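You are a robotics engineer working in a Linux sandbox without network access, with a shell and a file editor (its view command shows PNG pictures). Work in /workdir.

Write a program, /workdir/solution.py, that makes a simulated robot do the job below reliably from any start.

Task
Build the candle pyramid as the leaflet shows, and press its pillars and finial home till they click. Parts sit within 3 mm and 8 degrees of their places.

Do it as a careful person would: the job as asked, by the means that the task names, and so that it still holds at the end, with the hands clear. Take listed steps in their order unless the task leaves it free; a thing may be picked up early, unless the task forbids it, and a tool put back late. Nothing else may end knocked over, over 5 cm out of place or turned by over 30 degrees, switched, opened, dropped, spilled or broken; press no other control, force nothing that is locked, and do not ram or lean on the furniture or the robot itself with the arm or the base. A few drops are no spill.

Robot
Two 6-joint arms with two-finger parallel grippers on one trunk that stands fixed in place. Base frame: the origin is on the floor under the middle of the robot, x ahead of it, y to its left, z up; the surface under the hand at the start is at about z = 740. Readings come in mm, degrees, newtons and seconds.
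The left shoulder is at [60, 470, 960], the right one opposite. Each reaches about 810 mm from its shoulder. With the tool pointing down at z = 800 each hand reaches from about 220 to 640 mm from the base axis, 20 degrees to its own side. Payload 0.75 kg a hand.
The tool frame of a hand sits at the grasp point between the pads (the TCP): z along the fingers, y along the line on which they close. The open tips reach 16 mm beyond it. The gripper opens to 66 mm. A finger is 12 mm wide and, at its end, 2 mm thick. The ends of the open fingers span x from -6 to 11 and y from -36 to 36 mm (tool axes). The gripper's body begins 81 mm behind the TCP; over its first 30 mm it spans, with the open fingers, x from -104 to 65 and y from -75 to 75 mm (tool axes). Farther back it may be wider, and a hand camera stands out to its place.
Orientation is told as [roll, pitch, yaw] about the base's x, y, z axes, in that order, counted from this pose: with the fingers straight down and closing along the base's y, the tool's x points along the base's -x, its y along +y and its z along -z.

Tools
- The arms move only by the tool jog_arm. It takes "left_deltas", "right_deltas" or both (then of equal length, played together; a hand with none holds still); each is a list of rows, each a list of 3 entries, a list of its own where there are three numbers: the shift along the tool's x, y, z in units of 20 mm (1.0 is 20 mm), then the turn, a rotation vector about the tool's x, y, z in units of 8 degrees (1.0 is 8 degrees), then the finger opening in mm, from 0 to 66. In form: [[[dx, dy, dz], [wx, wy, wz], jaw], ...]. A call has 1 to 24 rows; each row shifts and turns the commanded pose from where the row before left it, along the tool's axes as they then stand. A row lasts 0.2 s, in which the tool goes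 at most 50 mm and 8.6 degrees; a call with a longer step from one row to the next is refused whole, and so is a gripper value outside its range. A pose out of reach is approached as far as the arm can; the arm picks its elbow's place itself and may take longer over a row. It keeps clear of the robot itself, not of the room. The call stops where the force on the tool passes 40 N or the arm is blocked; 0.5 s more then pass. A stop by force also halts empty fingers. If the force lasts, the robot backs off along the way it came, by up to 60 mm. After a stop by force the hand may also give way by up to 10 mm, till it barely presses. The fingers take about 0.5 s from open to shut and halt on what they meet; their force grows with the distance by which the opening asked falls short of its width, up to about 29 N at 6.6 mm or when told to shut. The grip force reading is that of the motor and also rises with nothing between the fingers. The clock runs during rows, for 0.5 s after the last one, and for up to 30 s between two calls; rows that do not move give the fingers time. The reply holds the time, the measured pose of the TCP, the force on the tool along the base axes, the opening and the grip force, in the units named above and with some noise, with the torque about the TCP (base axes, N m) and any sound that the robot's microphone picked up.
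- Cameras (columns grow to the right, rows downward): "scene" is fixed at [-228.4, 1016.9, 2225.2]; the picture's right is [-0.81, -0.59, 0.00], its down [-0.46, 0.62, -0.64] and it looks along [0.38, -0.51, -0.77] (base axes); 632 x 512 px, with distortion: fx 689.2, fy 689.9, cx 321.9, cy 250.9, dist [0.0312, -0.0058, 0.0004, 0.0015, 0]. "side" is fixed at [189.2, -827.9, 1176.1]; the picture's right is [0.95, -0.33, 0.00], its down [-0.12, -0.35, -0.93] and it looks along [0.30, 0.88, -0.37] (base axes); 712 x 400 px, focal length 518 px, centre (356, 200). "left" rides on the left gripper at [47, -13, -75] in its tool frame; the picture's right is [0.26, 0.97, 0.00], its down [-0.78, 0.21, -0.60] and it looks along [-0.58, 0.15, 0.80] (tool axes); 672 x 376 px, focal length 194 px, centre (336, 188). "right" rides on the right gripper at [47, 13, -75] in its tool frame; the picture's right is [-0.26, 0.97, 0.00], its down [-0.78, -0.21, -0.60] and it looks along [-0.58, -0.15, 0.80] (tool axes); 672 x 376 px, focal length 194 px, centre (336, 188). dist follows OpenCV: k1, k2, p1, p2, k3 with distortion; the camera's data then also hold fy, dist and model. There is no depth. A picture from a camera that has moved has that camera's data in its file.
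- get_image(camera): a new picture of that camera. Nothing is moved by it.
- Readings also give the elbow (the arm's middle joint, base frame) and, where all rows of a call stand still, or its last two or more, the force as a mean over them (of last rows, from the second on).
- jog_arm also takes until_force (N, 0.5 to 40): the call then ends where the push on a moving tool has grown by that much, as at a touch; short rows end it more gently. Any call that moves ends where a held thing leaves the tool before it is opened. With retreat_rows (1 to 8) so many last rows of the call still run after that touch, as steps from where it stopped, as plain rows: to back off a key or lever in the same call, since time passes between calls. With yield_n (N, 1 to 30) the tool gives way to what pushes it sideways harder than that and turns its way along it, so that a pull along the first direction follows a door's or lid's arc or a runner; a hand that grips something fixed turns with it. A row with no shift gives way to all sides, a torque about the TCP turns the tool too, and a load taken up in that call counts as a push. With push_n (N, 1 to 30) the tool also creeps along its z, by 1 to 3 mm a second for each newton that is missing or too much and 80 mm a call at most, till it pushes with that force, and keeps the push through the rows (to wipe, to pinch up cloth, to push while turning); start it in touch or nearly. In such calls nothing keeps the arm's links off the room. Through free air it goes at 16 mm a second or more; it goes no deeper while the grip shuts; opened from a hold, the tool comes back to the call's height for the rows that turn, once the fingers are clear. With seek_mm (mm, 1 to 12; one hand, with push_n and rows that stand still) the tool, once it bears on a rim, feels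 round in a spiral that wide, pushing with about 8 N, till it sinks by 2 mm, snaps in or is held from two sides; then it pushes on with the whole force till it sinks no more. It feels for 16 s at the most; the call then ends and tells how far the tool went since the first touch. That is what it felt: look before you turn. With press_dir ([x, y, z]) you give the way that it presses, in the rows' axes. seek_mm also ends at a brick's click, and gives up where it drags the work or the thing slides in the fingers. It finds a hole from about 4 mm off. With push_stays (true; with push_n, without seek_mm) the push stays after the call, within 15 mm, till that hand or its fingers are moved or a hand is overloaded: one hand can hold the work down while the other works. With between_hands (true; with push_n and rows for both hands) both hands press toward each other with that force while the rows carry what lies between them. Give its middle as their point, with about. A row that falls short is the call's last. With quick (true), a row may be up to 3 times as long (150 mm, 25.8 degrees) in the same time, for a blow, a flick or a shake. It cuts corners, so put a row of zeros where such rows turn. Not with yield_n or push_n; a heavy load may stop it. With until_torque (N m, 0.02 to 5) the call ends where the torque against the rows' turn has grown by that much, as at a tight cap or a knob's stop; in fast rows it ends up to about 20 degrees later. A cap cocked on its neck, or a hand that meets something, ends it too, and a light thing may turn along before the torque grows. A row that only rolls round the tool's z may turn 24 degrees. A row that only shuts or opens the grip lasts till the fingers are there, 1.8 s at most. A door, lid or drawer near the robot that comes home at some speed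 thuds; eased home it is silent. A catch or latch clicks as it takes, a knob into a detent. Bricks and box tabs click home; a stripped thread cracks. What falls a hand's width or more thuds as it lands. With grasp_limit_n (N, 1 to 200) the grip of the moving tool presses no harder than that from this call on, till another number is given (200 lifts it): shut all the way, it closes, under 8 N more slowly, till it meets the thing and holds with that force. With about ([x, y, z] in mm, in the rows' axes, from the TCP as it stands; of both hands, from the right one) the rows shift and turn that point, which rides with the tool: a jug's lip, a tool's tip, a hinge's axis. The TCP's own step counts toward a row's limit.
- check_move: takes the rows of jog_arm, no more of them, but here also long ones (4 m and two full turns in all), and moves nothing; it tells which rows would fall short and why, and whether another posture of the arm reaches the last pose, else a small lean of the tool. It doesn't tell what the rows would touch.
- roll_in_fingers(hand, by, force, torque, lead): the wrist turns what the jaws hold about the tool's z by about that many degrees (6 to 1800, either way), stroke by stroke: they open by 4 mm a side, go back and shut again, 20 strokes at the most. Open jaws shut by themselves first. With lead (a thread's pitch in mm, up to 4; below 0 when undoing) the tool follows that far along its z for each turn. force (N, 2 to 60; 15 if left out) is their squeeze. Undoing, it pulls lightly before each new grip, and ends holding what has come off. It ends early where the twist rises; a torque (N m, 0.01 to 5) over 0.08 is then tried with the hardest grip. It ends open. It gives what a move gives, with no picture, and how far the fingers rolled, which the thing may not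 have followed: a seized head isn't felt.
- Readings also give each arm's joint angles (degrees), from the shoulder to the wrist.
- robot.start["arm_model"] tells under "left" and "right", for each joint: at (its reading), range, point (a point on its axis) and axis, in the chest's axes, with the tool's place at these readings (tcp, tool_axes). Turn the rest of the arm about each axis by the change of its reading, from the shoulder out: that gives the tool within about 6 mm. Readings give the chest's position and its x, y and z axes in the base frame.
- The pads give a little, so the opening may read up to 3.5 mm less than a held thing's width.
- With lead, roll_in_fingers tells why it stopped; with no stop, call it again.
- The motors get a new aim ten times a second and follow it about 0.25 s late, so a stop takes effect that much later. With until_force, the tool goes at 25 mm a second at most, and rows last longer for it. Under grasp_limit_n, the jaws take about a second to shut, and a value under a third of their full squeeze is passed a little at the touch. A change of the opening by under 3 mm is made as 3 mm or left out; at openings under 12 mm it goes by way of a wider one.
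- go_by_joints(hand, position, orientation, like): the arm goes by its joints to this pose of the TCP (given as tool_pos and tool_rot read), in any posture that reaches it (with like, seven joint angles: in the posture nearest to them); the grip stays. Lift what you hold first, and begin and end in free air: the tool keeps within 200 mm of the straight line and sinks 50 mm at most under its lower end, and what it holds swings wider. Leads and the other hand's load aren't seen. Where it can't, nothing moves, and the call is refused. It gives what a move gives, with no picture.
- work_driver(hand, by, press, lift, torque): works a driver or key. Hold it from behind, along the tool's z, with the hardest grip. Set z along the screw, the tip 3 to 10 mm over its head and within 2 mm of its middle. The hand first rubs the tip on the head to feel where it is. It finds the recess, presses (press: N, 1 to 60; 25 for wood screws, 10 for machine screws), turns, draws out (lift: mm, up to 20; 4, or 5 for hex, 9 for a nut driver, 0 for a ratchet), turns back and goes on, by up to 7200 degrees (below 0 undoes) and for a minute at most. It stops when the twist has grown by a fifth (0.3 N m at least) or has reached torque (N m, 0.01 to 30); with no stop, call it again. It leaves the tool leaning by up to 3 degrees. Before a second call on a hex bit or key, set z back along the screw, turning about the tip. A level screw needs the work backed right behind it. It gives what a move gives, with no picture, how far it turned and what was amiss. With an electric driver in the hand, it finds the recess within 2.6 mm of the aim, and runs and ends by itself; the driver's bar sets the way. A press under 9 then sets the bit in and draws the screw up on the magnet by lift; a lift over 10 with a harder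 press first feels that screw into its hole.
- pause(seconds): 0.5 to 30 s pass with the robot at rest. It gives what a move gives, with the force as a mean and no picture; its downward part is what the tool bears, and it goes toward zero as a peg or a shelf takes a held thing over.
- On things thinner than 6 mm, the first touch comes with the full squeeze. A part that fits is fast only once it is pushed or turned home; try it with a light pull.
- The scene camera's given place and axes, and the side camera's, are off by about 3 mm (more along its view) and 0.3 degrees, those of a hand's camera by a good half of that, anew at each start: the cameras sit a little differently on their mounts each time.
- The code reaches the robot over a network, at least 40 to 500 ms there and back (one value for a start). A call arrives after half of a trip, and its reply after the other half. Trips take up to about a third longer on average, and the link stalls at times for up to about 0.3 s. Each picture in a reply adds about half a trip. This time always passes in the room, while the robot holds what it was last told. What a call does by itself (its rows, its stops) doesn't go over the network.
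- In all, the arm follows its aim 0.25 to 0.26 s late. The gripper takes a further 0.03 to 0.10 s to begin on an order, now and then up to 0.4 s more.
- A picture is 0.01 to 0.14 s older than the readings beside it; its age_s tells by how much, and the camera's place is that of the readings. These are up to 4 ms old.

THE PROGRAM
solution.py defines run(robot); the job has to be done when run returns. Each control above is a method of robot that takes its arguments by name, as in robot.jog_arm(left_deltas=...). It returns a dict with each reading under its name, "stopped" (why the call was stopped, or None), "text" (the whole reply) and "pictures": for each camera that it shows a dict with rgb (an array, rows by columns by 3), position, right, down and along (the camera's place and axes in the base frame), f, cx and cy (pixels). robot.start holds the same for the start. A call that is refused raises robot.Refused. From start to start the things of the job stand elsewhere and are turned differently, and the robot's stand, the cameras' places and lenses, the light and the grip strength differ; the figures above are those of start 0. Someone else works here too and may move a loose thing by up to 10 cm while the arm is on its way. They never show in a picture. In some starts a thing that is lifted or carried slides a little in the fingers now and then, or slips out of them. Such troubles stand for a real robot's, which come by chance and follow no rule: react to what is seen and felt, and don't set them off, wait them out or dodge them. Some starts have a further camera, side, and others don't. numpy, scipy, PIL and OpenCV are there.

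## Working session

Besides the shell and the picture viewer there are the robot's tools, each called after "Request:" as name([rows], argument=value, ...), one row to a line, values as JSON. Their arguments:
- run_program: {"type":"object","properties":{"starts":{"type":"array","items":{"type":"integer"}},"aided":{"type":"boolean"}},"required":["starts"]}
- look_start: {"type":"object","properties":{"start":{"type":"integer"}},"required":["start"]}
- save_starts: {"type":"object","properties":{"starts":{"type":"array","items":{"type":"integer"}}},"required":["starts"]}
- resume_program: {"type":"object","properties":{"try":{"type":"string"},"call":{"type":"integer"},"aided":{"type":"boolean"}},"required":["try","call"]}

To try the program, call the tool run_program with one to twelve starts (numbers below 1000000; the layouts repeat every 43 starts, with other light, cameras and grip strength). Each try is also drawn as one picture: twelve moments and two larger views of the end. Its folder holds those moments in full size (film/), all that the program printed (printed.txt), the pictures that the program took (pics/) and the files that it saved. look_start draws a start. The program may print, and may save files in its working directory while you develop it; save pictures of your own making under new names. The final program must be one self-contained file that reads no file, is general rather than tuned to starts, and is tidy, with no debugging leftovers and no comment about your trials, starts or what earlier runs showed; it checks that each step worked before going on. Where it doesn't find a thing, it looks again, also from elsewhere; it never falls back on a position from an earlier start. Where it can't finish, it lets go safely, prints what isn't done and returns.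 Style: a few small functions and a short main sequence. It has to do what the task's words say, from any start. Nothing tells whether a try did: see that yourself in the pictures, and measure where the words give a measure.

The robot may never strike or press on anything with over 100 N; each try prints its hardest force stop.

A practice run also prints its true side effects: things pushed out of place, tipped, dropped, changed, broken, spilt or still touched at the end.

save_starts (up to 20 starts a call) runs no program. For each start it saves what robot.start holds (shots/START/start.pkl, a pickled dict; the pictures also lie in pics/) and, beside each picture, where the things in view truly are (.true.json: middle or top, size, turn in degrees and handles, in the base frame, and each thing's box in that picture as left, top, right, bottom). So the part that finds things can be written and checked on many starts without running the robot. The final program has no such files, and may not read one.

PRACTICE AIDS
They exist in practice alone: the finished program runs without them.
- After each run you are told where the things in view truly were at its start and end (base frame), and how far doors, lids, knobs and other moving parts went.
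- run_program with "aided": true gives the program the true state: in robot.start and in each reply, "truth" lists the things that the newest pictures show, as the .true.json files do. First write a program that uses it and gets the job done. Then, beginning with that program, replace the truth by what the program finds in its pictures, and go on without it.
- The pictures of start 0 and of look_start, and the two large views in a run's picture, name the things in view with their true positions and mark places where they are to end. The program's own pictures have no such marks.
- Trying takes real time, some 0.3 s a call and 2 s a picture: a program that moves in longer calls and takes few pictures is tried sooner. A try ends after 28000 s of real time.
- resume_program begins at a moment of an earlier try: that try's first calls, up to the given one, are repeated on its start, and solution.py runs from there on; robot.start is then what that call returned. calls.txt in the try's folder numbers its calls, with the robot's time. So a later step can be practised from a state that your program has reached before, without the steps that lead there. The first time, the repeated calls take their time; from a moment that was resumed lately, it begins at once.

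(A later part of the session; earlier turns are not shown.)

```bash
cd /workdir; cat src/p5_arm* src/p6_fit*
```

```text
# ---------------------------------------------------------------- arms

SHOULDERS = {"left": (60, 470, 960), "right": (60, -470, 960)}
JOINT_LOW = np.array([-120, -95, 8, -168, 16, -168])
JOINT_HIGH = np.array([120, 68, 168, 168, 120, 168])
JOINT_AXES = (2, 1, 1, 0, 1, 0)
UPPER_ARM, FOREARM, HAND = (60, 0, 300), 300, 199.7
STIFFNESS = np.array([43, 265, 227, 78, 37, 10.4])
ARM_MODEL_ERROR = (0.25, 0.25, 0.25, 0.07, 0.07, 0.07)


class Trouble(Exception):
    """A step that didn't work out, with the thing that may be elsewhere than it was thought to be."""

    def __init__(self, text, suspect=None):
        super().__init__(text)
        self.suspect = suspect


def joint_frames(q):
    """The frames of the six joints and of the tool, seen from the shoulder."""
    links = (turn("z", q[0]), turn("y", q[1]), shift(*UPPER_ARM) @ turn("y", q[2] - 90),
             shift(FOREARM) @ turn("x", q[3]), turn("y", q[4]), turn("x", q[5]), shift(HAND) @ turn("y", 90))
    return list(itertools.accumulate(links, np.matmul))


def joint_jacobian(q):
    """The tool's step (mm and degrees) per degree of each joint."""
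    *frames, tool = joint_frames(q)
    axes = np.array([F[:3, k] for F, k in zip(frames, JOINT_AXES)])
    levers = tool[:3, 3] - np.array(frames)[:, :3, 3]
    return np.c_[np.radians(np.cross(axes, levers)), axes].T


def joint_solution(T):
    """Joints for tool poses seen from the shoulder, with the wrist bent down (nan: out of reach)."""
    x, y, z = np.moveaxis(T[..., :3, 3] - HAND * T[..., :3, 2], -1, 0)
    upper, offset = math.hypot(*UPPER_ARM), math.atan2(UPPER_ARM[0], UPPER_ARM[2])
    waist, reach = np.arctan2(y, x), np.sqrt(x * x + y * y + z * z)
    with np.errstate(invalid="ignore"):
        lift = np.arccos((upper ** 2 + reach ** 2 - FOREARM ** 2) / (2 * upper * reach))
        elbow = np.arccos((reach ** 2 - upper ** 2 - FOREARM ** 2) / (2 * upper * FOREARM)) + offset
    shoulder = np.arctan2(np.hypot(x, y), z) - lift - offset
    slope = shoulder + elbow
    along = np.stack([np.cos(waist) * np.sin(slope), np.sin(waist) * np.sin(slope), np.cos(slope)], -1)
    across = np.stack([-np.sin(waist), np.cos(waist), 0 * waist], -1)
    M = np.stack([along, across, np.cross(along, across)], -2) @ T[..., :3, :3]
    wrist = [np.arctan2(M[..., 1, 2], -M[..., 2, 2]), np.arccos(np.clip(M[..., 0, 2], -1, 1)),
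             np.arctan2(M[..., 0, 1], -M[..., 0, 0])]
    return np.degrees(np.stack([waist, shoulder, elbow, *wrist], -1))


def friction_band(q):
    """Middle and half width of the band by which the motors' aim leads the joints (degrees)."""
    _, _, elbow, wrist, pitch, _, tool = joint_frames(q)
    levers = np.array([elbow[:3, 3], wrist[:3, 3] - elbow[:3, 3], 80 * tool[:3, 2]])
    loads = np.cross(UP, levers) / 100
    shoulder_load, elbow_load = np.array([[1, 0.8, 0.3], [0, 0.8, 0.3]]) @ loads @ elbow[:3, 1]
    middle = [0, -0.27 * shoulder_load, -0.15 * elbow_load, -0.6 * loads[2] @ wrist[:3, 0], 0, 0]
    return np.array(middle), np.array([0.11, 0.19 * max(shoulder_load, 1.5), 0.41, 0.08, 0.17, 0.04])


def rows_between(poses, openings):
    """The rows of jog_arm that lead through these tool poses."""
    steps = [step_between(np.eye(4), inverse(A) @ B) for A, B in zip(poses, poses[1:])]
    return [[(s[:3] / 20).tolist(), (s[3:] / 8).tolist(), float(w)] for s, w in zip(steps, openings)]


class Linkage(Node):
    """The six joints, whose unknowns are the offsets of their readings."""

    def __init__(self, parent):
        super().__init__(np.eye(4), parent)
        self.q, self.offsets = np.zeros(6), np.zeros(6)

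    def spread(self):
        return self.parent.spread() @ joint_jacobian(self.q + self.offsets)

    def correct(self, step):
        self.offsets = self.offsets + step
        self.local = joint_frames(self.q + self.offsets)[-1]


class Arm:
    """An arm with its gripper and camera. Joint values are readings; poses are estimates of the true ones."""

    def __init__(self, robot, side, belief):
        self.robot, self.side, self.belief = robot, side, belief
        self.stand = belief.reset(Node(shift(*SHOULDERS[side])), (5, 5, 5, 0.4, 0.4, 0.4))
        self.linkage = belief.reset(Linkage(self.stand), (0.7, 0.5, 0.5, 3, 3, 3))
        self.tool = belief.reset(Node(np.eye(4), self.linkage), ARM_MODEL_ERROR)
        self.mounts = [inverse(self.read_pose(robot.start)) @ camera_pose(robot.start["pictures"][side])]
        self.camera = belief.reset(Node(self.mounts[0], self.tool), (1.3, 1.3, 1.3, 0.2, 0.2, 0.2))
        self.fingers = [Body(kind, np.eye(4), self.tool) for kind in ("finger", "other finger")]
        self.read(robot.start)
        self.opening, self.gain, self.held, self.grip = 66.0, 1.0, None, None
        self.trim, self.clicks = np.zeros((2, 6)), 0
        self.aim, self.astray = self.q + friction_band(self.q)[0], False

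    @property
    def q(self):
        return self.linkage.q

    def read_pose(self, reply):
        spin = Rotation.from_euler("xyz", reply[self.side + "_tool_rot"], degrees=True).as_matrix()
        return pose(reply[self.side + "_tool_pos"], spin * [-1, 1, -1])

    def read(self, reply):
        self.width, self.force = reply[self.side + "_width"], np.array(reply[self.side + "_contact_force"])
        for finger, sign in zip(self.fingers, (1, -1)):
            finger.local = shift(0, sign * self.width / 2)
        self.reading = self.read_pose(reply)
        self.take_pose(self.reading)

    def take_pose(self, T):
        self.assume(joint_solution(inverse(shift(*SHOULDERS[self.side])) @ T))

    def assume(self, q):
        self.belief.fade(self.tool, math.exp(-(np.linalg.norm(q - self.q) + 1) / 25), ARM_MODEL_ERROR)
        self.linkage.q = q
        self.linkage.correct(np.zeros(6))

    def pose_at(self, q):
        return self.stand.T @ joint_frames(q + self.linkage.offsets)[-1] @ self.tool.local

    def joints_for(self, T):
        return joint_solution(inverse(self.stand.T) @ T @ inverse(self.tool.local)) - self.linkage.offsets

    def lead(self, q, heading):
        """By how much the aim has to lead joints that move in these directions (-1 to 1)."""
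        middle, half = friction_band(q)
        return middle + self.trim[0] + heading * (half + self.trim[1])

    def follow(self, path, speed=230.0, free=True):
        """Go through joint waypoints at about this speed (mm/s). Moves in free air improve the friction model."""
        aims, points = [self.aim], [self.q, *path]
            heading = np.clip((b - a) / 0.05, -1, 1)
            aims += [a + self.lead(a, heading), b + self.lead(b, heading)]
        self.jog(paced(aims, speed))
        error = points[-1] - self.q
        dev_follow(self, error, heading, free)  #dev
        if free and (self.astray or np.abs(error).max() > 1.5):
            self.aim, self.astray = self.aim - 0.7 * error, False
        elif free:
            self.trim += np.clip(error, -0.4, 0.4) * [0.2 + 0 * heading, 0.06 * heading]

    def slide(self, T, speed=120.0, free=True):
        """Move the tool along a straight line."""
        step = step_between(self.tool.T, T)
        shares = np.linspace(0, 1, 2 + int(np.linalg.norm(step[:3]) / 15))[1:]
        path = [self.joints_for(nudged(self.tool.T, share * step)) for share in shares]
        if not np.isfinite(path).all():
            raise Trouble("out of reach")
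        self.follow(path, speed, free)

    def push_down(self, forces, give):
        """Push straight down at the fingertips, ever harder, till there is a click or the tool sinks by too much."""
        start, clicks, drift = self.tool.T, self.clicks, np.zeros(6)
        for force in forces:
            sunk = start[2, 3] - self.tool.T[2, 3]
            if self.clicks > clicks or sunk > give:
                break
            q = self.joints_for(shift(0, 0, -sunk) @ start)
            drift += 0.6 * (q - self.q)
            levers = np.degrees(lever(12 * start[:3, 2]) @ joint_jacobian(q + self.linkage.offsets))[2] / 1000
            bend = np.degrees(-force * levers / STIFFNESS)
            aims = paced([self.aim, q + drift + bend + self.lead(q, np.tanh(3 * bend))], 70)
            self.jog(aims + aims[-1:] * 2)
            log("  push", force, "bend", bend, "force", self.force, "moved", step_between(start, self.tool.T), "dq", self.q - q, self.width)  #dev
        self.follow([self.q], 90, free=False)

    def jog(self, aims):
        """Send the motors through these aims, one row each."""
        for k in range(0, len(aims), 24):
            poses = [joint_frames(q)[-1] for q in [self.aim, *aims[k:k + 24]]]
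            reply = self.robot.jog_arm(**{self.side + "_deltas": rows_between(poses, [self.opening] * 24)})
            self.aim = aims[k:k + 24][-1]
            self.clicks += bool(re.search("heard:.*(snap|click)", reply["text"]))
            self.read(reply)
            if reply["stopped"] or "out of reach" in reply["text"]:
                middle, half = friction_band(self.q)
                self.aim, self.astray = self.q + np.clip(0, middle - half, middle + half), True
                raise Trouble(reply["stopped"] or "out of reach")

    def set_opening(self, opening):
        self.opening = opening
        self.jog([self.aim] * 2)

    def picture(self):
        picture = self.robot.get_image(camera=self.side)["pictures"][self.side]
        self.mounts.append(inverse(self.reading) @ camera_pose(picture))
        mount = nudged(self.mounts[0], np.mean([step_between(self.mounts[0], M) for M in self.mounts], 0))
        self.take_pose(camera_pose(picture) @ inverse(mount))
        return picture

    def view(self, picture, q):
        """The view of a picture that was taken at these joints."""
        view = View(picture, self.gain)
        view.arm, view.q = self, q
        return self.place(view)

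    def place(self, view):
        """Give a view the pose that is now believed for it, with the fingers and what they hold."""
        now = self.tool.T
        then = self.pose_at(view.q) @ inverse(now)
        view.T = then @ self.camera.T
        view.hand = [Body(body.kind, then @ body.T) for body in self.fingers + [self.held] if body]
        return view


def paced(points, speed, swing=7.8):
    """Joint values, one per row, along straight joint paths through the points, with a soft start and end."""
    dense = np.vstack([points[0]] + [np.linspace(a, b, 2 + int(np.abs(b - a).max() / 6))[1:]
                                     for a, b in zip(points, points[1:])])
    poses = [joint_frames(q)[-1] for q in dense]
    steps = np.array([step_between(A, B) for A, B in zip(poses, poses[1:])])
    effort = np.max([np.linalg.norm(steps[:, :3], axis=1) / (0.2 * speed), np.linalg.norm(steps[:, 3:], axis=1) / swing,
                     np.abs(np.diff(dense, axis=0)).max(1) / 12], 0)
    ends = np.r_[0, np.cumsum(effort + 1e-6)]
    count = math.ceil(ends[-1] + 1)
    shares = np.r_[0.5, np.ones(count - 2), 0.5]
    at = np.cumsum(shares) / shares.sum() * ends[-1]
    return list(np.array([np.interp(at, ends, column) for column in dense.T]).T)


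# ---------------------------------------------------------------- fitting the model to pictures

def normal_equations(J, miss, trust, sigma, body, depth):
    """Information on a body's step from its edges, capped by what its shape's errors allow."""
    weight = trust / np.maximum(sigma, 0.9) ** 2
    H, g = (J.T * weight) @ J, (J.T * weight) @ miss
    error = 0.08 + 0.0006 * depth + 0.001 * body.shape.radius
    cap = np.linalg.inv(np.eye(6) + H * np.repeat([error, math.degrees(error / body.shape.radius)], 3) ** 2)
    return cap @ H, cap @ g


def usable_edges(view, bodies, wanted):
    """The wanted bodies' edges; of the fingers only the ends, whose shape is known well."""
    edges = Edges(view, bodies, [bodies.index(body) for body in wanted])
    for body in wanted:
        if body.kind.endswith("finger"):
            edges.keep((edges.body != bodies.index(body)) | (apply(inverse(body.T), edges.points)[:, 2] > -22))
    return edges


def refine(belief, view, camera, bodies, wanted):
    """Correct all estimated poses till the wanted bodies' edges match the view."""
    total, H = np.zeros(len(belief.P)), 0 * belief.P
    for shrink in (1.0, 0.45, 0.2, 0.09, 0.04):
        view.T = camera.T
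        edges = usable_edges(view, bodies, wanted)
        sigma, groups = np.zeros(len(edges.uv)), []
        for i in np.unique(edges.body):
            body, rows = bodies[i], edges.body == i
            G = belief.sensitivity(body, body.middle) - belief.sensitivity(camera, body.middle)
            J = edges.jacobian(view, body.middle)[rows]
            sigma[rows] = np.clip(1.3 * shrink * np.sqrt((J @ (G @ belief.P @ G.T) * J).sum(1).mean()), 0.8, 16)
            groups.append((body, rows, G, J, edges.depth[rows].mean()))
        if not groups:
            return
        offset, strength = edges.evidence(view, np.maximum(sigma / 3, 1))
        step = np.zeros(len(total))
        for narrow in (1.0, 0.8, 0.65, 0.5):
            H, g = 0 * belief.P, 0 * total
            for body, rows, G, J, depth in groups:
                width = np.maximum(narrow * sigma[rows], 0.7)
                miss, trust = soft_match(offset[rows], strength[rows], J @ (G @ step), width)
                A, b = normal_equations(J, miss, trust, width, body, depth)
                H, g = H + G.T @ A @ G, g + G.T @ b
            step += np.linalg.solve(np.eye(len(g)) + belief.P @ H, belief.P @ g - total - step)
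        belief.correct(step)
        total += step
        if sigma.max() < 1.2 and shrink < 1:
            break
    P = np.linalg.solve(np.eye(len(H)) + belief.P @ H, belief.P)
    belief.P, view.T = (P + P.T) / 2, camera.T


def matches(view, bodies, wanted):
    """For each wanted body: how many edge points should be visible, and the share that the view bears out."""
    edges = usable_edges(view, bodies, wanted)
    if not len(edges.uv):
        return {body: (0, 0.0) for body in wanted}
    trust = soft_match(*edges.evidence(view), np.zeros(len(edges.uv)), 0.8)[1]
    rows = {body: edges.body == bodies.index(body) for body in wanted}
    return {body: (own.sum(), trust[own].sum() / max(own.sum(), 1)) for body, own in rows.items()}


def fit_alone(body, views, others, sigmas=(3.0, 1.6, 0.9)):
    """Fit one body to several views whose poses are taken as true; returns the share of edges borne out."""
    prior = np.diag(1 / np.array([3, 3, 1.5, 5, 5, 7]) ** 2)
    for sigma in sigmas:
        edges = [(Edges(view, [body] + others + view.hand, [0]), view) for view in views]
        parts = [(*e.evidence(view), e.jacobian(view, body.middle)) for e, view in edges if len(e.uv)]
        if not parts:
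            return 0.0
        offset, strength, J = (np.concatenate(column) for column in zip(*parts))
        step = np.zeros(6)
        for width in np.geomspace(sigma, max(sigma / 2, 0.7), 5):
            miss, trust = soft_match(offset, strength, J @ step, width)
            step += np.linalg.solve((J.T * trust) @ J + prior, (J.T * trust) @ miss - prior @ step)
        body.local = nudged(body.local @ shift(*body.shape.middle), step) @ shift(*-body.shape.middle)
    return trust.sum() / (len(trust) + 10)


# ---------------------------------------------------------------- searching the table

SUPPORTS = {"left board": 8.0, "right board": 8.0, "base": DISC}
CELL, LEVEL = 4.0, 7.0
SEARCH_AREA = (200, 740, -660, 640)
RESTS = {
    "base": [UP], "left board": [UP], "right board": [UP], "leaflet": [UP],
    "turntable": [UP, (0.38, 0, 0.92)], "hub": [UP, (0.25, 0, 0.97)], "yoke": [UP],
    "fir": [UP, (1, 0, -0.14)], "toadstool": [UP, (1, 0, 0.21)], "snowman": [UP, (1, 0, -0.1)],
    "finial": [UP, (1, 0, 0)], "candle": [UP, (1, 0, 0)], "pillar": [(1, 0, 0)], "spindle": [(1, 0, 0.09)],
    "vane": [(0.16, 0.99, 0), (0, 0.83, -0.55), (0.16, -0.99, 0.02), (0, -0.83, 0.55)],
}
PERIODS = {"base": 180, "turntable": 120, "hub": 60}
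TWINS = {"vane": shift(0, 0, 19) @ turn("x", 180), "finial": shift(0, 0, 44) @ turn("x", 180),
         "candle": shift(0, 0, 67) @ turn("x", 180), "pillar": shift(0, 0, 127) @ turn("x", 180)}
GOOD_FIT = 0.45
SQUARED = ("left board", "right board", "leaflet")


def floor_heights(bodies, xy):
    """The height of the table, a board or the base's disc at these places."""
    heights = np.full(len(xy), TABLE_Z)
    for body in bodies:
        if body.kind in SUPPORTS:
            T, (normals, offsets) = body.T, body.shape.planes[0]
            over = ((xy - T[:2, 3]) @ T[:2, :2] @ normals[2:, :2].T < offsets[2:]).all(1)
            heights[over] = TABLE_Z + SUPPORTS[body.kind]
    return heights


def resting_poses(kind, step=10):
    """The poses in which a thing may rest on the plane z = 0, with its middle over the origin."""
    shape, poses = SHAPES[kind], []
    for up in RESTS[kind]:
        T = pose(np.zeros(3), Rotation.align_vectors([UP], [up])[0].as_matrix())
        T = shift(*-apply(T, shape.middle)[:2], -apply(T, shape.vertices)[:, 2].min()) @ T
        upright = np.array_equal(up, UP)
        yaws = range(-15, 16, 3) if kind in SQUARED else [0] if upright and kind != "yoke" else range(0, 360, step)
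        poses += [turn("z", yaw) @ T for yaw in yaws]
    return poses


class Sweep:
    """For a grid of points over the table: how clearly the views show each colour there, unexplained."""

    def __init__(self, views, bodies, area=SEARCH_AREA, levels=9):
        self.xy = np.moveaxis(np.mgrid[area[0]:area[1]:CELL, area[2]:area[3]:CELL], 0, -1)
        self.size = self.xy.shape[:2]
        self.allowed = np.ones(self.size, bool)
        self.floor = floor_heights(bodies, self.xy.reshape(-1, 2))
        ground = np.c_[self.xy.reshape(-1, 2), self.floor].astype(np.float32)
        self.news, weights = np.zeros((levels, len(ground), BLACK + 1), np.float32), np.full((levels, len(ground)), 0.3)
        for view in views:
            fit, painted = COLOUR_FIT[view.code.ravel()], view.paint(bodies).reshape(-1, 1)
            expected = np.take_along_axis(fit, painted, 1)
            news, free = fit - expected, (view.paint(view.hand).ravel() == TABLE) & (painted[:, 0] <= WOOD)
            news[:, TABLE] = expected[:, 0]
            for level in range(levels):
                points = apply(inverse(view.T), ground + UP * LEVEL * (level + 0.5))
                uv = view.pixels(points)
                seen = np.flatnonzero(view.inside(uv) & (points[:, 2] > 20))
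                pixel = np.round(uv[seen]).astype(int) @ [1, view.size[0]]
                weight = free[pixel] * np.minimum(300 ** 2 / (points[seen] ** 2).sum(1), 1.5)
                self.news[level, seen] += news[pixel] * weight[:, None].astype(np.float32)
                weights[level, seen] += weight
        self.news /= weights[..., None]

    def erase(self, body):
        """Take the evidence around a body as explained."""
        cells = np.round((apply(body.T, body.shape.skin(CELL)[0])[:, :2] - self.xy[0, 0]) / CELL).astype(int)
        taken = np.zeros(self.size, np.uint8)
        taken[tuple(np.clip(cells, 0, np.array(self.size) - 1).T)] = 1
        self.news[:, cv2.dilate(taken, np.ones((3, 3))).ravel() > 0, TABLE + 1:] = 0

    def locate(self, kind, views, others):
        """The thing of this kind that the views bear out, or None."""
        tried = []
        for count in (4, 12):
            guesses = self.guesses(kind, count)[len(tried):]
            tried += guesses
            body, score = best_fit(kind, guesses, views, others)
            if score > 0.3 and kind in TWINS:
                twin = best_fit(kind, [body.T @ TWINS[kind]], views, others)
                body, score = max((body, score), twin, key=lambda fit: fit[1])
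            if score > (0.3 if kind == "base" else GOOD_FIT):
                self.erase(body)
                return body
        return None

    def table_outline(self):
        """The convex outline of the area in which the views show the table and the known bodies."""
        known = cv2.blur(self.news[0, :, TABLE].reshape(self.size), (5, 5)) > 0.55
        _, labels, stats, _ = cv2.connectedComponentsWithStats(known.astype(np.uint8))
        return cv2.convexHull(self.xy[labels == 1 + stats[1:, cv2.CC_STAT_AREA].argmax()].astype(np.float32))[:, 0]

    def guesses(self, kind, count):
        """The best few resting poses of a thing, with its middle over an allowed cell."""
        shape = SHAPES[kind]
        points, colours = shape.skin(shape.radius / 9)
        used, colours = np.unique(colours, return_inverse=True)
        news = self.news[..., used].reshape(len(self.news), *self.size, -1)
        width = int(min(np.median(np.ptp(shape.vertices, axis=0)), 60) / CELL) | 1
        around = np.array([cv2.blur(np.maximum(level, 0), (2 * width + 1,) * 2) for level in news])
        news = (news - 0.6 * around.reshape(news.shape)).reshape(len(news), -1, len(used))
        main = news[..., np.bincount(colours).argmax()].max(0).reshape(self.size)
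        cells = np.argsort(-cv2.blur(main, (int(shape.radius / CELL) | 1,) * 2).ravel() - 10 * self.allowed.ravel())[:1500]
        found = []
        for T in resting_poses(kind):
            at = apply(T, points)
            pick = np.flatnonzero(at[:, 2] < LEVEL * len(news))
            pick = pick[::len(pick) // 90 + 1]
            spots = np.stack(np.divmod(cells, self.size[1]), -1)[:, None] + np.round(at[pick, :2] / CELL).astype(int)
            index = np.clip(spots, 0, np.array(self.size) - 1) @ [self.size[1], 1]
            score = news[(at[pick, 2] / LEVEL).astype(int), index, colours[pick]].mean(1)
            found += [(score[k], cells[k], T) for k in np.argsort(-score)[:count * 4]]
        best = []
        for _, cell, T in sorted(found, key=lambda guess: -guess[0])[:300]:
            T = shift(*self.xy.reshape(-1, 2)[cell], self.floor[cell]) @ T
            if len(best) < count and not any(alike(kind, T, other) for other in best):
                best.append(T)
        return best


def depth_inside(outline, xy):
    """How far points lie inside a convex outline."""
    inward = unit(np.roll(outline, -1, 0) - outline)[:, ::-1] * [-1, 1]
    return (xy @ inward.T - (inward * outline).sum(1)).min(-1)


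def alike(kind, A, B):
    """Whether two poses of a thing are so close that a fit would bring them together."""
    shape = SHAPES[kind]
    apart = np.linalg.norm(apply(A, shape.middle) - apply(B, shape.middle))
    axes = (0, 2) if kind == "vane" else (2,)
    return apart < 8 + shape.radius / 4 and all(angle_between(A[:3, k], B[:3, k]) < 28 for k in axes)


def best_views(views, point, count):
    """The views that show a point best."""
    def worth(view):
        around = view.project(point + 12 * np.vstack([np.eye(3), -np.eye(3)]))
        free = view.inside(around, 4) & (view.cast(around, view.hand)[1] < 0)
        return free.mean() / np.linalg.norm(point - view.T[:3, 3]) * (apply(inverse(view.T), point)[2] > 0)
    ranked = sorted(((worth(view), k) for k, view in enumerate(views)), reverse=True)
    return [views[k] for value, k in ranked[:count] if value > 0.3 * ranked[0][0]]


def colour_share(body, views, others):
    """The share of a body's visible surface that has its colour, where the other bodies don't account for that."""
    points = apply(body.T, body.shape.skin(body.shape.radius / 10)[0])
    total, count = 0.0, 5
    for view in views:
        uv = view.project(points)
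        uv = uv[view.inside(uv)]
        _, owner, colour, _ = view.cast(uv, [body] + others + view.hand)
        uv, colour = uv[owner == 0], colour[owner == 0]
        total += (view.agreement(uv, colour) - 0.7 * view.agreement(uv, view.cast(uv, others)[2])).sum()
        count += len(uv)
    return total / count


def best_yaw(body, views, riders=()):
    """The turn about its own axis at which a body's cups, sockets or slots, and what rides on it, show best."""
    points, colours = body.shape.skin(2.5)
    detail = colours != np.bincount(colours).argmax()
    points = np.vstack([points[detail]] + [apply(rider.local, rider.shape.skin(4)[0]) for rider in riders])
    colours = np.concatenate([colours[detail]] + [rider.shape.skin(4)[1] for rider in riders])

    def shown(yaw):
        return sum(view.agreement(view.project(apply(body.T @ turn("z", yaw), points)), colours).sum() for view in views)
    period = 360 if riders else PERIODS[body.kind]
    return max(range(-period // 2, period // 2, 3), key=shown)


def best_fit(kind, guesses, views, others):
    """Fit each guessed pose to the views; returns the best body and its score."""
    best = (None, -1.0)
    for T in guesses:
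        body = Body(kind, T)
        chosen = best_views(views, body.middle, 4)
        score = fit_alone(body, chosen, others)
        if kind in PERIODS:
            body.local = body.local @ turn("z", best_yaw(body, chosen))
            score = fit_alone(body, chosen, others)
        score = math.sqrt(score * max(colour_share(body, chosen, others), 0))
        best = max(best, (body, score), key=lambda fit: fit[1])
    return best
```

```bash
cd /workdir; cat src/p7_plan* src/p8_shop*
```

```text
# ---------------------------------------------------------------- planning grasps and paths

PLATFORM_EDGE, PLATFORM_TOP = 180.0, 840.0
FULL_TURN = range(0, 360, 15)
CLEAR_ENOUGH, BRUSH = 12.0, 1.5


@functools.cache
def hand_shape(opening):
    return Shape(SOLIDS["palm"] + copies(SOLIDS["finger"], [shift(0, opening / 2)])
                 + copies(SOLIDS["other finger"], [shift(0, -opening / 2)]))


def coarse_skin(shape):
    return shape.skin(2.5 + 2.5 * (shape.radius // 100))[0]


class Obstacles:
    """The table, the robot's platform and the surfaces of some bodies. What things lie on may be brushed."""

    def __init__(self, bodies):
        skins = [apply(body.T, coarse_skin(body.shape)) - UP * BRUSH * (body.kind in SUPPORTS) for body in bodies]
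        self.points = np.vstack([np.zeros((0, 3)), *skins]).T.astype(np.float32, order="C")
        self.supports = [Body(body.kind, body.T) for body in bodies if body.kind in SUPPORTS]

    def distance(self, shape, T):
        """How far a shape at this pose is from the bodies, up to a limit."""
        local = (T[:3, :3].T.astype(np.float32) @ self.points).T - (T[:3, 3] @ T[:3, :3]).astype(np.float32)
        return shape.gaps(local, 22).min(initial=22)

    def clearance(self, shape, T):
        """How far a shape at this pose is from everything, up to a limit."""
        corners = apply(T, shape.vertices)
        floor = (corners[:, 2] - floor_heights(self.supports, corners[:, :2])).min() + BRUSH
        platform = np.maximum(corners[:, 0] - PLATFORM_EDGE, corners[:, 2] - PLATFORM_TOP).min()
        return min(self.distance(shape, T), floor, platform - 10)


def strain(q):
    """The cost of postures: it grows toward the ends of the joints' ranges and is infinite beyond them."""
    room = np.minimum(q - JOINT_LOW, JOINT_HIGH - q)
    upper, fore = np.radians(q[..., 1]), np.radians(q[..., 1] + q[..., 2])
    reach = UPPER_ARM[0] * np.cos(upper) + UPPER_ARM[2] * np.sin(upper) + FOREARM * np.sin(fore)
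    cost = (np.maximum(1 - room / [10, 13, 30, 40, 22, 40], 0) ** 2).sum(-1) * 2 + np.maximum(220 - reach, 0) / 20
    cost += (q[..., 3] / 150) ** 2 + (q[..., 5] / 200) ** 2
    return np.where((room > 0).all(-1) & (reach > 150), cost, np.inf)


def tightness(clearance):
    """The cost of passing things this closely."""
    return np.inf if clearance < 0.8 else 6 / clearance - 0.5 if clearance < CLEAR_ENOUGH else 0.0


def cheapest(costs, extra, tries):
    """A low cost and its index. The slow extra cost is worked out for the likeliest options only."""
    best = (np.inf, None)
    for tried, k in enumerate(np.argsort(costs)):
        if not costs[k] < best[0] - 0.2 or (tried >= tries and best[1] is not None):
            break
        best = min(best, (costs[k] + extra(k), k), key=lambda option: option[0])
    return best


class Grip:
    """A way to take a part, with the tool's pose in the part's frame as it closes in (T) and once it holds.

    The two differ where the fingers come in rolled against a flat part and turn it as they shut.
    A rough grip is only good for laying a part elsewhere.
    """

    def __init__(self, place, lean, width, cost=0.0, depth=7.0, roll=0, rough=False):
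        self.pads = shift(3.5, 0, depth)
        self.T, self.held = (place @ turn("x", angle) @ turn("y", 180 - lean) @ inverse(self.pads) for angle in (roll, 0))
        self.width, self.cost, self.rough = width, cost, rough
        self.play = 3 if rough else 1 + abs(roll) / 14
        self.opening = min(round(width + 14), 66)

    def but(self, **changes):
        grip = copy.copy(self)
        vars(grip).update(changes)
        return grip


def round_grips(*holds):
    """Grips from all leans at (height, width, cost) on a round part; the camera should see its foot."""
    return [Grip(shift(0, 0, z), lean, width, cost + abs(lean - 28) / 40, depth)
            for z, width, cost in holds for depth in (7, 12) for lean in range(-64, 69, 4)]


def side_grips(*holds):
    """Rough grips at (height, width) on a round part that lies on its side."""
    return [Grip(shift(0, 0, z), sign * lean, width, abs(lean - 90) / 40, 13, rough=True)
            for z, width in holds for sign in (1, -1) for lean in range(42, 139, 12)]


ROOT_GRIPS = [Grip(shift(x, 0, 11) @ turn("z", flip), lean, 5, abs(abs(lean) - 15) / 40 + abs(x - 8) / 10, 8)
              for x in (8, 16) for flip in (0, 180) for lean in range(-48, 49, 6)]
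ROLLED_GRIPS = [Grip(shift(x, 0, 12) @ turn("z", flip), lean, 5, abs(abs(lean) - 12) / 40 + 0.5 + abs(roll) / 30, 10, roll)
                for x in (8, 16) for flip in (0, 180) for lean in range(-36, 37, 12) for roll in (-26, -18, -9, 9, 18, 26)]
EDGE_GRIPS = [Grip(shift(x, y, z) @ turn("x", roll + side) @ turn("z", flip), lean, width,
                   abs(lean) / 60 + abs(roll) / 20 + abs(y) / 2 + width / 40, 14, rough=True)
              for x, z, width in ((16, 9.2, 18.3), (0, 2.3, 32)) for side, sign in ((90, -1), (-90, 1)) for y in (0, 1.5 * sign)
              for flip in (0, 180) for lean in range(-54, 55, 9) for roll in (-26, -13, 0, 13, 26)]
GRIPS = {
    "base": [Grip(shift(0, 0, 26) @ turn("z", yaw), lean, 21.4, abs(lean - 20) / 40, 11)
             for yaw in range(0, 180, 12) for lean in range(10, 46, 5)],
    "turntable": round_grips((35, 15.2, 0)),
    "fir": round_grips((34, 18.2, 0), (21, 22, 0.5)),
    "toadstool": round_grips((34, 24, 0.3), (22, 16, 0)),
    "snowman": round_grips((20, 22, 0.2), (36, 16.5, 0.2)),
    "candle": round_grips((52, 13.8, 0), (40, 13.8, 0.3)),
    "pillar": round_grips((103, 15.2, 0)),
    "spindle": round_grips((130, 7.4, 0.3), (114, 14.4, 0)),
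    "yoke": [Grip(shift(x, 0, 5.5), lean, 16, abs(lean - 20) / 40, 10) for x in (-22, 22) for lean in range(-44, 45, 4)],
    "hub": round_grips((11, 54.2, 0)),
    "vane": ROOT_GRIPS + ROLLED_GRIPS,
    "finial": round_grips((32.5, 14.8, 0), (19, 10.2, 0.3)),
}
ROUGH_GRIPS = {
    "fir": side_grips((14, 11), (34, 18.2)), "toadstool": side_grips((18, 16), (34, 24)),
    "snowman": side_grips((20, 22), (36, 16.5)), "candle": side_grips((20, 13.8), (45, 13.8)),
    "pillar": side_grips((45, 15), (75, 12)), "spindle": side_grips((80, 5.2), (114, 14.4)),
    "vane": EDGE_GRIPS, "finial": side_grips((5, 14.6), (19, 10.2), (32.5, 14.8)),
}
PRESS_GRIPS = {
    "pillar": [Grip(shift(0, 0, 116 + abs(lean) / 12), lean, 7.8, abs(lean - 15) / 20, 15.5) for lean in range(-40, 41, 5)],
    "finial": [Grip(shift(0, 0, 38.5), lean, 10.5, abs(lean - 10) / 20, 15) for lean in range(-30, 31, 5)],
}
TURNS = {"vane": [0], "yoke": [0, 180], "base": [0, 180]}
SYMMETRY = {kind: np.array([turn("z", yaw) for yaw in TURNS.get(kind, FULL_TURN)]) for kind in GRIPS}
ENTRY = {"base": 0, "turntable": 13, "fir": 9, "toadstool": 9, "snowman": 9, "candle": 14, "pillar": 13, "yoke": 11.5,
         "spindle": 102, "hub": 16, "vane": 14, "finial": 9}
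BACK_OFF, LIFT, HOVER = 35.0, 32.0, 20.0


def exits(T, lift=LIFT):
    """Where the tool stands before it closes in on a pose, and after it has lifted a part from there."""
    return T @ shift(0, 0, -BACK_OFF), shift(0, 0, lift) @ T


class Visits:
    """The cost for an arm of holding a part by a grip, for several poses of the part."""

    def __init__(self, arm, grip, part, poses, lift):
        self.grip, self.part, self.poses = grip, part, poses
        tools = poses @ grip.T
        self.strains = strain(arm.joints_for(np.array([tools, *exits(tools, lift)]))).max(0)

    def tightness(self, k, obstacles):
        """The cost of reaching the part in between other things, and of lifting it out."""
        T = self.poses[k] @ self.grip.T
        before, above = exits(T)
        opened, shut = hand_shape(self.grip.opening), hand_shape(round(self.grip.width))
        least = opened.gaps(apply(inverse(self.grip.T), coarse_skin(self.part.shape))).min() + 4
        for shape, stop in ((opened, T), (opened, T @ shift(0, 0, -BACK_OFF / 2)), (opened, before), (shut, above)):
            if least > 0.8:
                least = min(least, obstacles.clearance(shape, stop))
        return tightness(least)

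    def best(self, obstacles):
        """The lowest cost, and the part's pose for it."""
        cost, k = cheapest(self.strains, lambda k: self.tightness(k, obstacles), 6)
        return cost, None if k is None else self.poses[k]


def equal_poses(part, poses):
    """All poses in which a part would look the same as in these."""
    if part.kind not in TURNS:
        poses = [T @ turn("z", bearing(T[2])) for T in poses]
    return np.concatenate([T @ SYMMETRY[part.kind] for T in poses])


Plan = collections.namedtuple("Plan", "cost arm grip", defaults=(np.inf, None, None))


def plan_transfer(arms, part, seats, obstacles, grips=None):
    """The best arm and grip for taking a part to one of some seats."""
    starts, ends, lift = equal_poses(part, [part.T]), equal_poses(part, seats), ENTRY[part.kind] + HOVER
    options = [(arm, grip, Visits(arm, grip, part, starts, LIFT), Visits(arm, grip.but(T=grip.held), part, ends, lift))
               for arm, grip in itertools.product(arms, grips or GRIPS[part.kind])]
    least = [grip.cost + picks.strains.min() + places.strains.min() for _, grip, picks, places in options]
    taken = {}

    def extra(k):
        _, grip, picks, places = options[k]
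        cost, taken[k] = picks.best(obstacles)
        return grip.cost + cost + places.best(obstacles)[0] - least[k] if np.isfinite(cost) else cost
    cost, k = cheapest(least, extra, 24)
    if k is None:
        return Plan()
    arm, grip = options[k][:2]
    spin = inverse(part.T) @ taken[k]
    return Plan(cost, arm, grip.but(T=spin @ grip.T, held=spin @ grip.held))


def raised(arm, q, height):
    """Joints for the tool's pose at q raised by this much, drawn toward the shoulder where it has to be."""
    T = shift(0, 0, height) @ arm.pose_at(q)
    inward = unit((arm.stand.T[:3, 3] - T[:3, 3]) * [1, 1, 0])
    options = [arm.joints_for(shift(*inward * way) @ T) for way in (0, 20, 40, 70, 100, -30)]
    return next((joints for joints in options if np.isfinite(strain(joints))), None)


def hand_clearance(arm, T, obstacles):
    """How far a hand and its load would be from things, with the tool at this pose."""
    gap = obstacles.clearance(hand_shape(round(arm.width if arm.held else arm.opening)), T)
    return min(gap, obstacles.clearance(arm.held.shape, T @ arm.held.local)) if arm.held else gap


class Way:
    """The way of a hand and its load to a goal. It should keep 20 mm clear of things, less near its ends."""

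    def __init__(self, arm, goal, obstacles):
        self.arm, self.goal, self.obstacles = arm, goal, obstacles
        self.ends = [(T[:3, 3], hand_clearance(arm, T, obstacles) - 2) for T in map(arm.pose_at, (arm.q, goal))]

    def slack(self, points):
        """By how much a joint path is clearer of things than it should be."""
        poses, slack = [self.arm.pose_at(q) for q in paced(points, 70, 4)], np.inf
        for k in sorted(range(len(poses)), key=lambda k: k % 4):
            needed = min(20, *(gap + 0.2 * np.linalg.norm(poses[k][:3, 3] - end) for end, gap in self.ends))
            slack = min(slack, hand_clearance(self.arm, poses[k], self.obstacles) - needed)
            if slack < -6:
                break
        return slack

    def over_the_top(self):
        """Paths that rise, cross and come down again, the lowest first."""
        heights = (0, 30, 70, 120, 180, 250)
        starts, goals = ([raised(self.arm, q, height) if height else q for height in heights] for q in (self.arm.q, self.goal))
        for i, j in sorted(itertools.product(range(len(heights)), repeat=2), key=sum):
            if starts[i] is not None and goals[j] is not None:
                yield [starts[i]][:i] + [goals[j]][:j] + [self.goal]

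    def detour(self, slack):
        """A path that is found by branching out at random from both ends, or None."""
        random, trees = np.random.default_rng(0), ([[self.arm.q]], [[self.goal]])
        for k in range(500):
            branch = trees[k % 2][random.integers(len(trees[k % 2]))]
            q = branch[-1] + random.normal(0, (10, 10, 14, 8, 12, 10)) * random.uniform(0.2, 1.2)
            near = min(np.linalg.norm(self.arm.pose_at(q)[:3, 3] - end) for end, _ in self.ends) < 200
            if near and np.isfinite(strain(q)) and self.slack([branch[-1], q]) >= slack:
                trees[k % 2].append(branch + [q])
                for other in sorted(trees[1 - k % 2], key=lambda other: np.linalg.norm(other[-1] - q) + 30 * len(other))[:2]:
                    if self.slack([q, other[-1]]) >= slack:
                        return self.shortened(other + [q] + branch[::-1] if k % 2 else branch + [q] + other[::-1], slack)
        return None

    def shortened(self, points, slack):
        """The waypoints after the first that can't be left out."""
        k = next((k for k in range(len(points) - 1, 1, -1) if self.slack([points[0], points[k]]) >= slack), 1)
        return [points[k]] + (self.shortened(points[k:], slack) if k < len(points) - 1 else [])

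    def path(self):
        """Joint waypoints to the goal, or None."""
        best = (-5.0, None)
        for path in self.over_the_top():
            best = max(best, (self.slack([self.arm.q, *path]), path), key=lambda option: option[0])
            if best[0] >= 0:
                return path
        return self.detour(0) or best[1] or self.detour(-5)

# ---------------------------------------------------------------- the workshop

LOOSE_KINDS = ["base", "turntable", "hub"] + ["vane"] * 6 + ["fir", "toadstool", "snowman", "finial"]
ON_STANDS = {
    "right board": [("candle", shift(*at)) for at in CANDLE_STANDS] + [("pillar", shift(*at)) for at in PILLAR_STANDS]
    + [("spindle", shift(*SPINDLE_STAND))],
    "left board": [("yoke", shift(0, 0, 8))],
}
SURVEY = [(370, 155, 945, -15, -10), (330, 165, 945, -30, 0), (500, 240, 945, -100, -35),
          (550, 430, 950, -105, -20), (385, 570, 945, -90, 25), (315, 550, 945, -65, 50)]
PARKED = (300, 500, 990, -20, 10)
FLAT = (10, 10, 0.05, 0.02, 0.02, 3)
NUDGE = (5, 5, 2, 8, 8, 8)
SEEN, BORNE_OUT = 18, 0.27


def own_side(arm, x, y, z, heading, tilt):
    """The tool pose that is given for the left arm, mirrored for the right one."""
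    sign = 1 if arm.side == "left" else -1
    return tool_pose(x, sign * y, z, sign * heading, tilt)


def laid_flat(T):
    return shift(*T[:2, 3], TABLE_Z) @ turn("z", bearing(T[:3, 0]))


def pooled(scores, bodies):
    """The share of these bodies' edges that a view bears out."""
    counts, shares = np.array([scores.get(body, (0, 0.0)) for body in bodies]).T
    return counts @ shares / max(counts.sum(), 1)


class Workshop:
    """The two arms, and what is known of the things on the table."""

    def __init__(self, robot):
        self.belief = Belief()
        self.arms = [Arm(robot, side, self.belief) for side in ("right", "left")]
        self.things, self.missing, self.outline = [], [], None

    @property
    def bodies(self):
        """The things whose places are known."""
        return [body for body in self.things if not any(link in self.missing for link in body.lineage())]

    def all(self, kind):
        return [body for body in self.things if body.kind == kind]

    def one(self, kind):
        return self.all(kind)[0]

    def obstacles(self, *without):
        """All known things but these, and what sits on them."""
        return Obstacles([body for body in self.bodies if not any(link in without for link in body.lineage())])

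    def settle(self, body, parent, T, sigma, frame=None):
        """Take a thing to be at this pose, on this parent."""
        self.belief.attach(body, parent, T, sigma, frame)
        if body in self.missing:
            self.missing.remove(body)
        if body not in self.things:
            self.things.append(body)
        return body

    def lose(self, body):
        body.local, body.parent, body.seat, body.clicked = body.T, None, None, False
        if body not in self.missing:
            self.missing.append(body)

    def travel(self, arm, T, opening=None):
        """Move a hand to a pose round the known things, after the other one has got out of the way."""
        for other in self.arms:
            if other is not arm and abs(other.tool.T[1, 3]) < 420:
                self.go(other, own_side(other, *PARKED))
        if opening is not None:
            arm.opening = opening
        self.go(arm, T)

    def go(self, arm, T):
        goal = arm.joints_for(T)
        path = Way(arm, goal, self.obstacles(arm.held)).path() if np.isfinite(goal).all() else None
        if path is None:
            raise Trouble("no free way")
        arm.follow(path)

    def fit(self, view, wanted):
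        """Correct the belief by a view of these bodies; returns how well it shows each of them."""
        arm, bodies = view.arm, self.bodies + view.arm.fingers
        refine(self.belief, view, arm.camera, bodies, wanted)
        return matches(view, bodies, wanted)

    def look(self, arm):
        """Take a picture and correct the belief by the things that are where they were thought to be."""
        view = arm.view(arm.picture(), arm.q)
        wanted = [body for body in self.bodies if body.kind != "leaflet"
                  and np.linalg.norm(body.middle - view.T[:3, 3]) < 300 + body.shape.radius] + arm.fingers
        saved = self.belief.save()
        view.scores = self.fit(view, wanted)
        doubted = [body for body, (count, share) in view.scores.items() if count >= SEEN and share < BORNE_OUT]
        if doubted:
            self.belief.restore(saved)
            self.fit(view, [body for body in wanted if body not in doubted])
            view.scores = matches(view, self.bodies + arm.fingers, wanted)
        dev_look(self, arm, view, doubted)  #dev
        return view

    def riders(self, body):
        return [other for other in self.bodies if other.parent is body]

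    def confirm(self, view, body, sigma, frame=None):
        """Whether a view shows a body, if need be by letting it have moved within these spreads."""
        count, share = view.scores.get(body, (0, 0.0))
        if count < SEEN or share > 0.42:
            return True
        return self.try_moved(view, body, np.eye(4), sigma, frame) or share > BORNE_OUT

    def try_moved(self, view, body, change, sigma, frame=None):
        """Take a body to have moved by about this change, if the view then fits better."""
        family = [other for other in self.bodies if body in other.lineage()]
        saved, before = self.belief.save(), pooled(view.scores, family)
        body.local = body.local @ change
        self.belief.loosen(body, sigma, frame)
        scores = self.fit(view, family)
        log("moved?", body.kind, view.scores.get(body), round(before, 2), "->", round(pooled(scores, family), 2), step_between(saved[1][self.belief.nodes.index(body)]["local"], body.local))  #dev
        if pooled(scores, family) > max(before + 0.06, 0.34):
            view.scores.update(scores)
            return True
        self.belief.restore(saved)
        view.T = view.arm.camera.T
        return False

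    def track(self, view, body):
        """Whether a view shows a body and what carries it, after allowing for them to have shifted or turned."""
        for link in body.lineage()[::-1]:
            if link.kind in ("turntable", "hub") and view.scores.get(link, (0,))[0] >= SEEN:
                yaw = best_yaw(link, [view], [rider for rider in self.riders(link) if rider.kind != "spindle"])
                if abs(yaw) > 4:
                    self.try_moved(view, link, turn("z", yaw), (0, 0, 0, 0, 0, 3))
            flat = link.kind in SUPPORTS
            if not self.confirm(view, link, np.multiply(FLAT, 0.7) if flat else NUDGE, None if flat else shift(*link.middle)):
                if link is body or flat:
                    return False
        return True

    def look_at(self, point, distance, arms=None):
        """Views of a point from several sides, each as soon as it is taken."""
        for arm in arms or [min(self.arms, key=lambda arm: np.linalg.norm(arm.stand.T[:3, 3] - point))]:
            for swing, tilt in ((-45, 5), (0, -15), (45, 5)):
                T = tool_pose(0, 0, 0, bearing(point - arm.stand.T[:3, 3]) + swing, tilt)
                stops = [shift(*point - T[:3, :3] @ [-0.7 * way, 0, 0.7 * way] + UP * rise) @ T
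                         for way, rise in ((distance, 0), (distance, 50), (1.5 * distance, 0), (distance, 110))]
                obstacles = self.obstacles(arm.held)
                stop = next((T for T in stops if strain(arm.joints_for(T)) < 3 and hand_clearance(arm, T, obstacles) > 20), None)
                if stop is not None:
                    with contextlib.suppress(Trouble):
                        self.travel(arm, stop, None if arm.held else 66)
                        yield self.look(arm)

    def look_again(self, body):
        """Look from several sides where a thing last was; if it is gone, search the table round there."""
        x, y = np.clip(body.middle[:2], (280, -520), (620, 520))
        views = []
        for view in self.look_at(np.array([x, y, TABLE_Z if body in self.missing else body.middle[2]]), 200):
            views.append(view)
            if view.scores.get(body, (0,))[0] >= SEEN and self.track(view, body):
                return
        self.lose(body)
        if views:
            self.search(views, (x - 200, x + 200, y - 200, y + 200))

    def find_missing(self):
        """Search all over the table for the missing things; returns whether none is left missing."""
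        for distance in (200, 140):
            if self.missing:
                spots = [(x, y, TABLE_Z) for y in (-400, -150, 150, 400) for x in (350, 560)]
                self.search([view for spot in spots for view in self.look_at(np.array(spot), distance)])
        return not self.missing

    def survey(self, offset):
        """Look over the table with both hands, calibrate the arms and find the things."""
        self.things = [Body(kind, np.eye(4)) for kind in LOOSE_KINDS]
        self.missing = list(self.things)
        right, left = self.arms
        left.follow([left.joints_for(own_side(left, 330, 260, 1000, -30, 0))])
        views = []
        for arm in self.arms:
            shots = []
            for stop in SURVEY:
                arm.follow([arm.joints_for(own_side(arm, *np.add(stop, offset)))])
                shots.append((arm.picture(), arm.q))
            arm.gain = table_gain([picture for picture, _ in shots])
            views += [arm.view(*shot) for shot in shots]
        for arm in self.arms:
            self.find_board(arm, [view for view in views if view.arm is arm])
        self.outline = Sweep(self.placed(views), self.bodies, (100, 900, -900, 900), 1).table_outline()
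        self.search([view for view in views if view.arm is left], (200, 800, -300, 340), ["base"])
        for view in views[::-1]:
            own = self.one(view.arm.side + " board")
            self.refit(view, [body for body in self.bodies if own not in body.lineage()])
        self.find_leaflet(self.placed(views))
        self.find_standing_vanes(views)
        self.search(views)

    def refit(self, view, wanted):
        """Correct the belief by an earlier view."""
        now = view.arm.q
        view.arm.assume(view.q)
        scores = self.fit(view, wanted)
        view.arm.assume(now)
        return scores

    @staticmethod
    def placed(views):
        return [view.arm.place(view) for view in views]

    def find_board(self, arm, views):
        """Find the board on an arm's side, and calibrate the arm on it."""
        kind = arm.side + " board"
        area = (200, 780, 0, 640) if arm.side == "left" else (200, 780, -660, 0)
        board = Body(kind, np.eye(4))
        stands = [(Body(part, at, board), at) for part, at in ON_STANDS[kind]]
        for body in [board] + [part for part, _ in stands]:
            self.settle(body, body.parent, body.T, (0.4, 0.4, 0.1, 0.7, 0.7, 0.5))
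        saved = self.belief.save()
        for T in Sweep(views, [], area, 3).guesses(kind, 4):
            self.belief.restore(saved)
            self.settle(board, None, T, np.multiply(FLAT, (2, 2, 1, 1, 1, 1.7)))
            scores = [self.refit(view, [board] + [part for part, _ in stands] + arm.fingers)[board] for view in views]
            log(kind, [round(share, 2) for _, share in scores])  #dev
            if np.median([share for _, share in scores]) > 0.33:
                return
        self.belief.restore(saved)
        raise Trouble(f"the {kind} isn't in sight")

    def find_leaflet(self, views):
        guesses = Sweep(views, self.bodies, (520, 920, -350, 400)).guesses("leaflet", 2)
        leaflet = best_fit("leaflet", guesses, views, self.bodies)[0]
        self.things.append(leaflet)

    def find_standing_vanes(self, views):
        board = self.one("left board")
        for vane, stand in zip(self.all("vane"), VANE_STANDS):
            found, score = best_fit("vane", [board.T @ stand], views, self.bodies)
            if score > GOOD_FIT and np.abs(step_between(board.T @ stand, found.T)).max() < 6:
                self.settle(vane, board, board.T @ stand, (1, 0.5, 0.3, 2, 2, 2))

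    def on_table(self, xy, margin):
        """Whether places lie on the table, in front of the leaflet."""
        free = depth_inside(self.outline, xy) > margin
        for leaflet in self.all("leaflet"):
            x, y = np.moveaxis((xy - leaflet.T[:2, 3]) @ leaflet.T[:2, :2], -1, 0)
            free &= (x < -margin) | (np.abs(y) > 215 + margin)
        return free

    def search(self, views, area=SEARCH_AREA, kinds=None):
        """Look for the missing things in these views."""
        sweep = Sweep(self.placed(views), self.bodies, area)
        for body in [body for body in self.missing if kinds is None or body.kind in kinds]:
            sweep.allowed = self.on_table(sweep.xy, 80 if body.kind == "base" else 0)
            found = sweep.locate(body.kind, views, self.bodies)
            log("found", body.kind, found and found.middle.round(), found and found.T[2, :3].round(2))  #dev
            if found and body.kind in SUPPORTS:
                flipped = found.T[:3, 0] @ body.T[:3, 0] < 0
                self.settle(body, None, laid_flat(found.T) @ turn("z", 180 * flipped), FLAT)
            elif found:
                self.settle(body, None, found.T, (2.5, 2.5, 1, 3, 3, 3), shift(*found.middle))
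```

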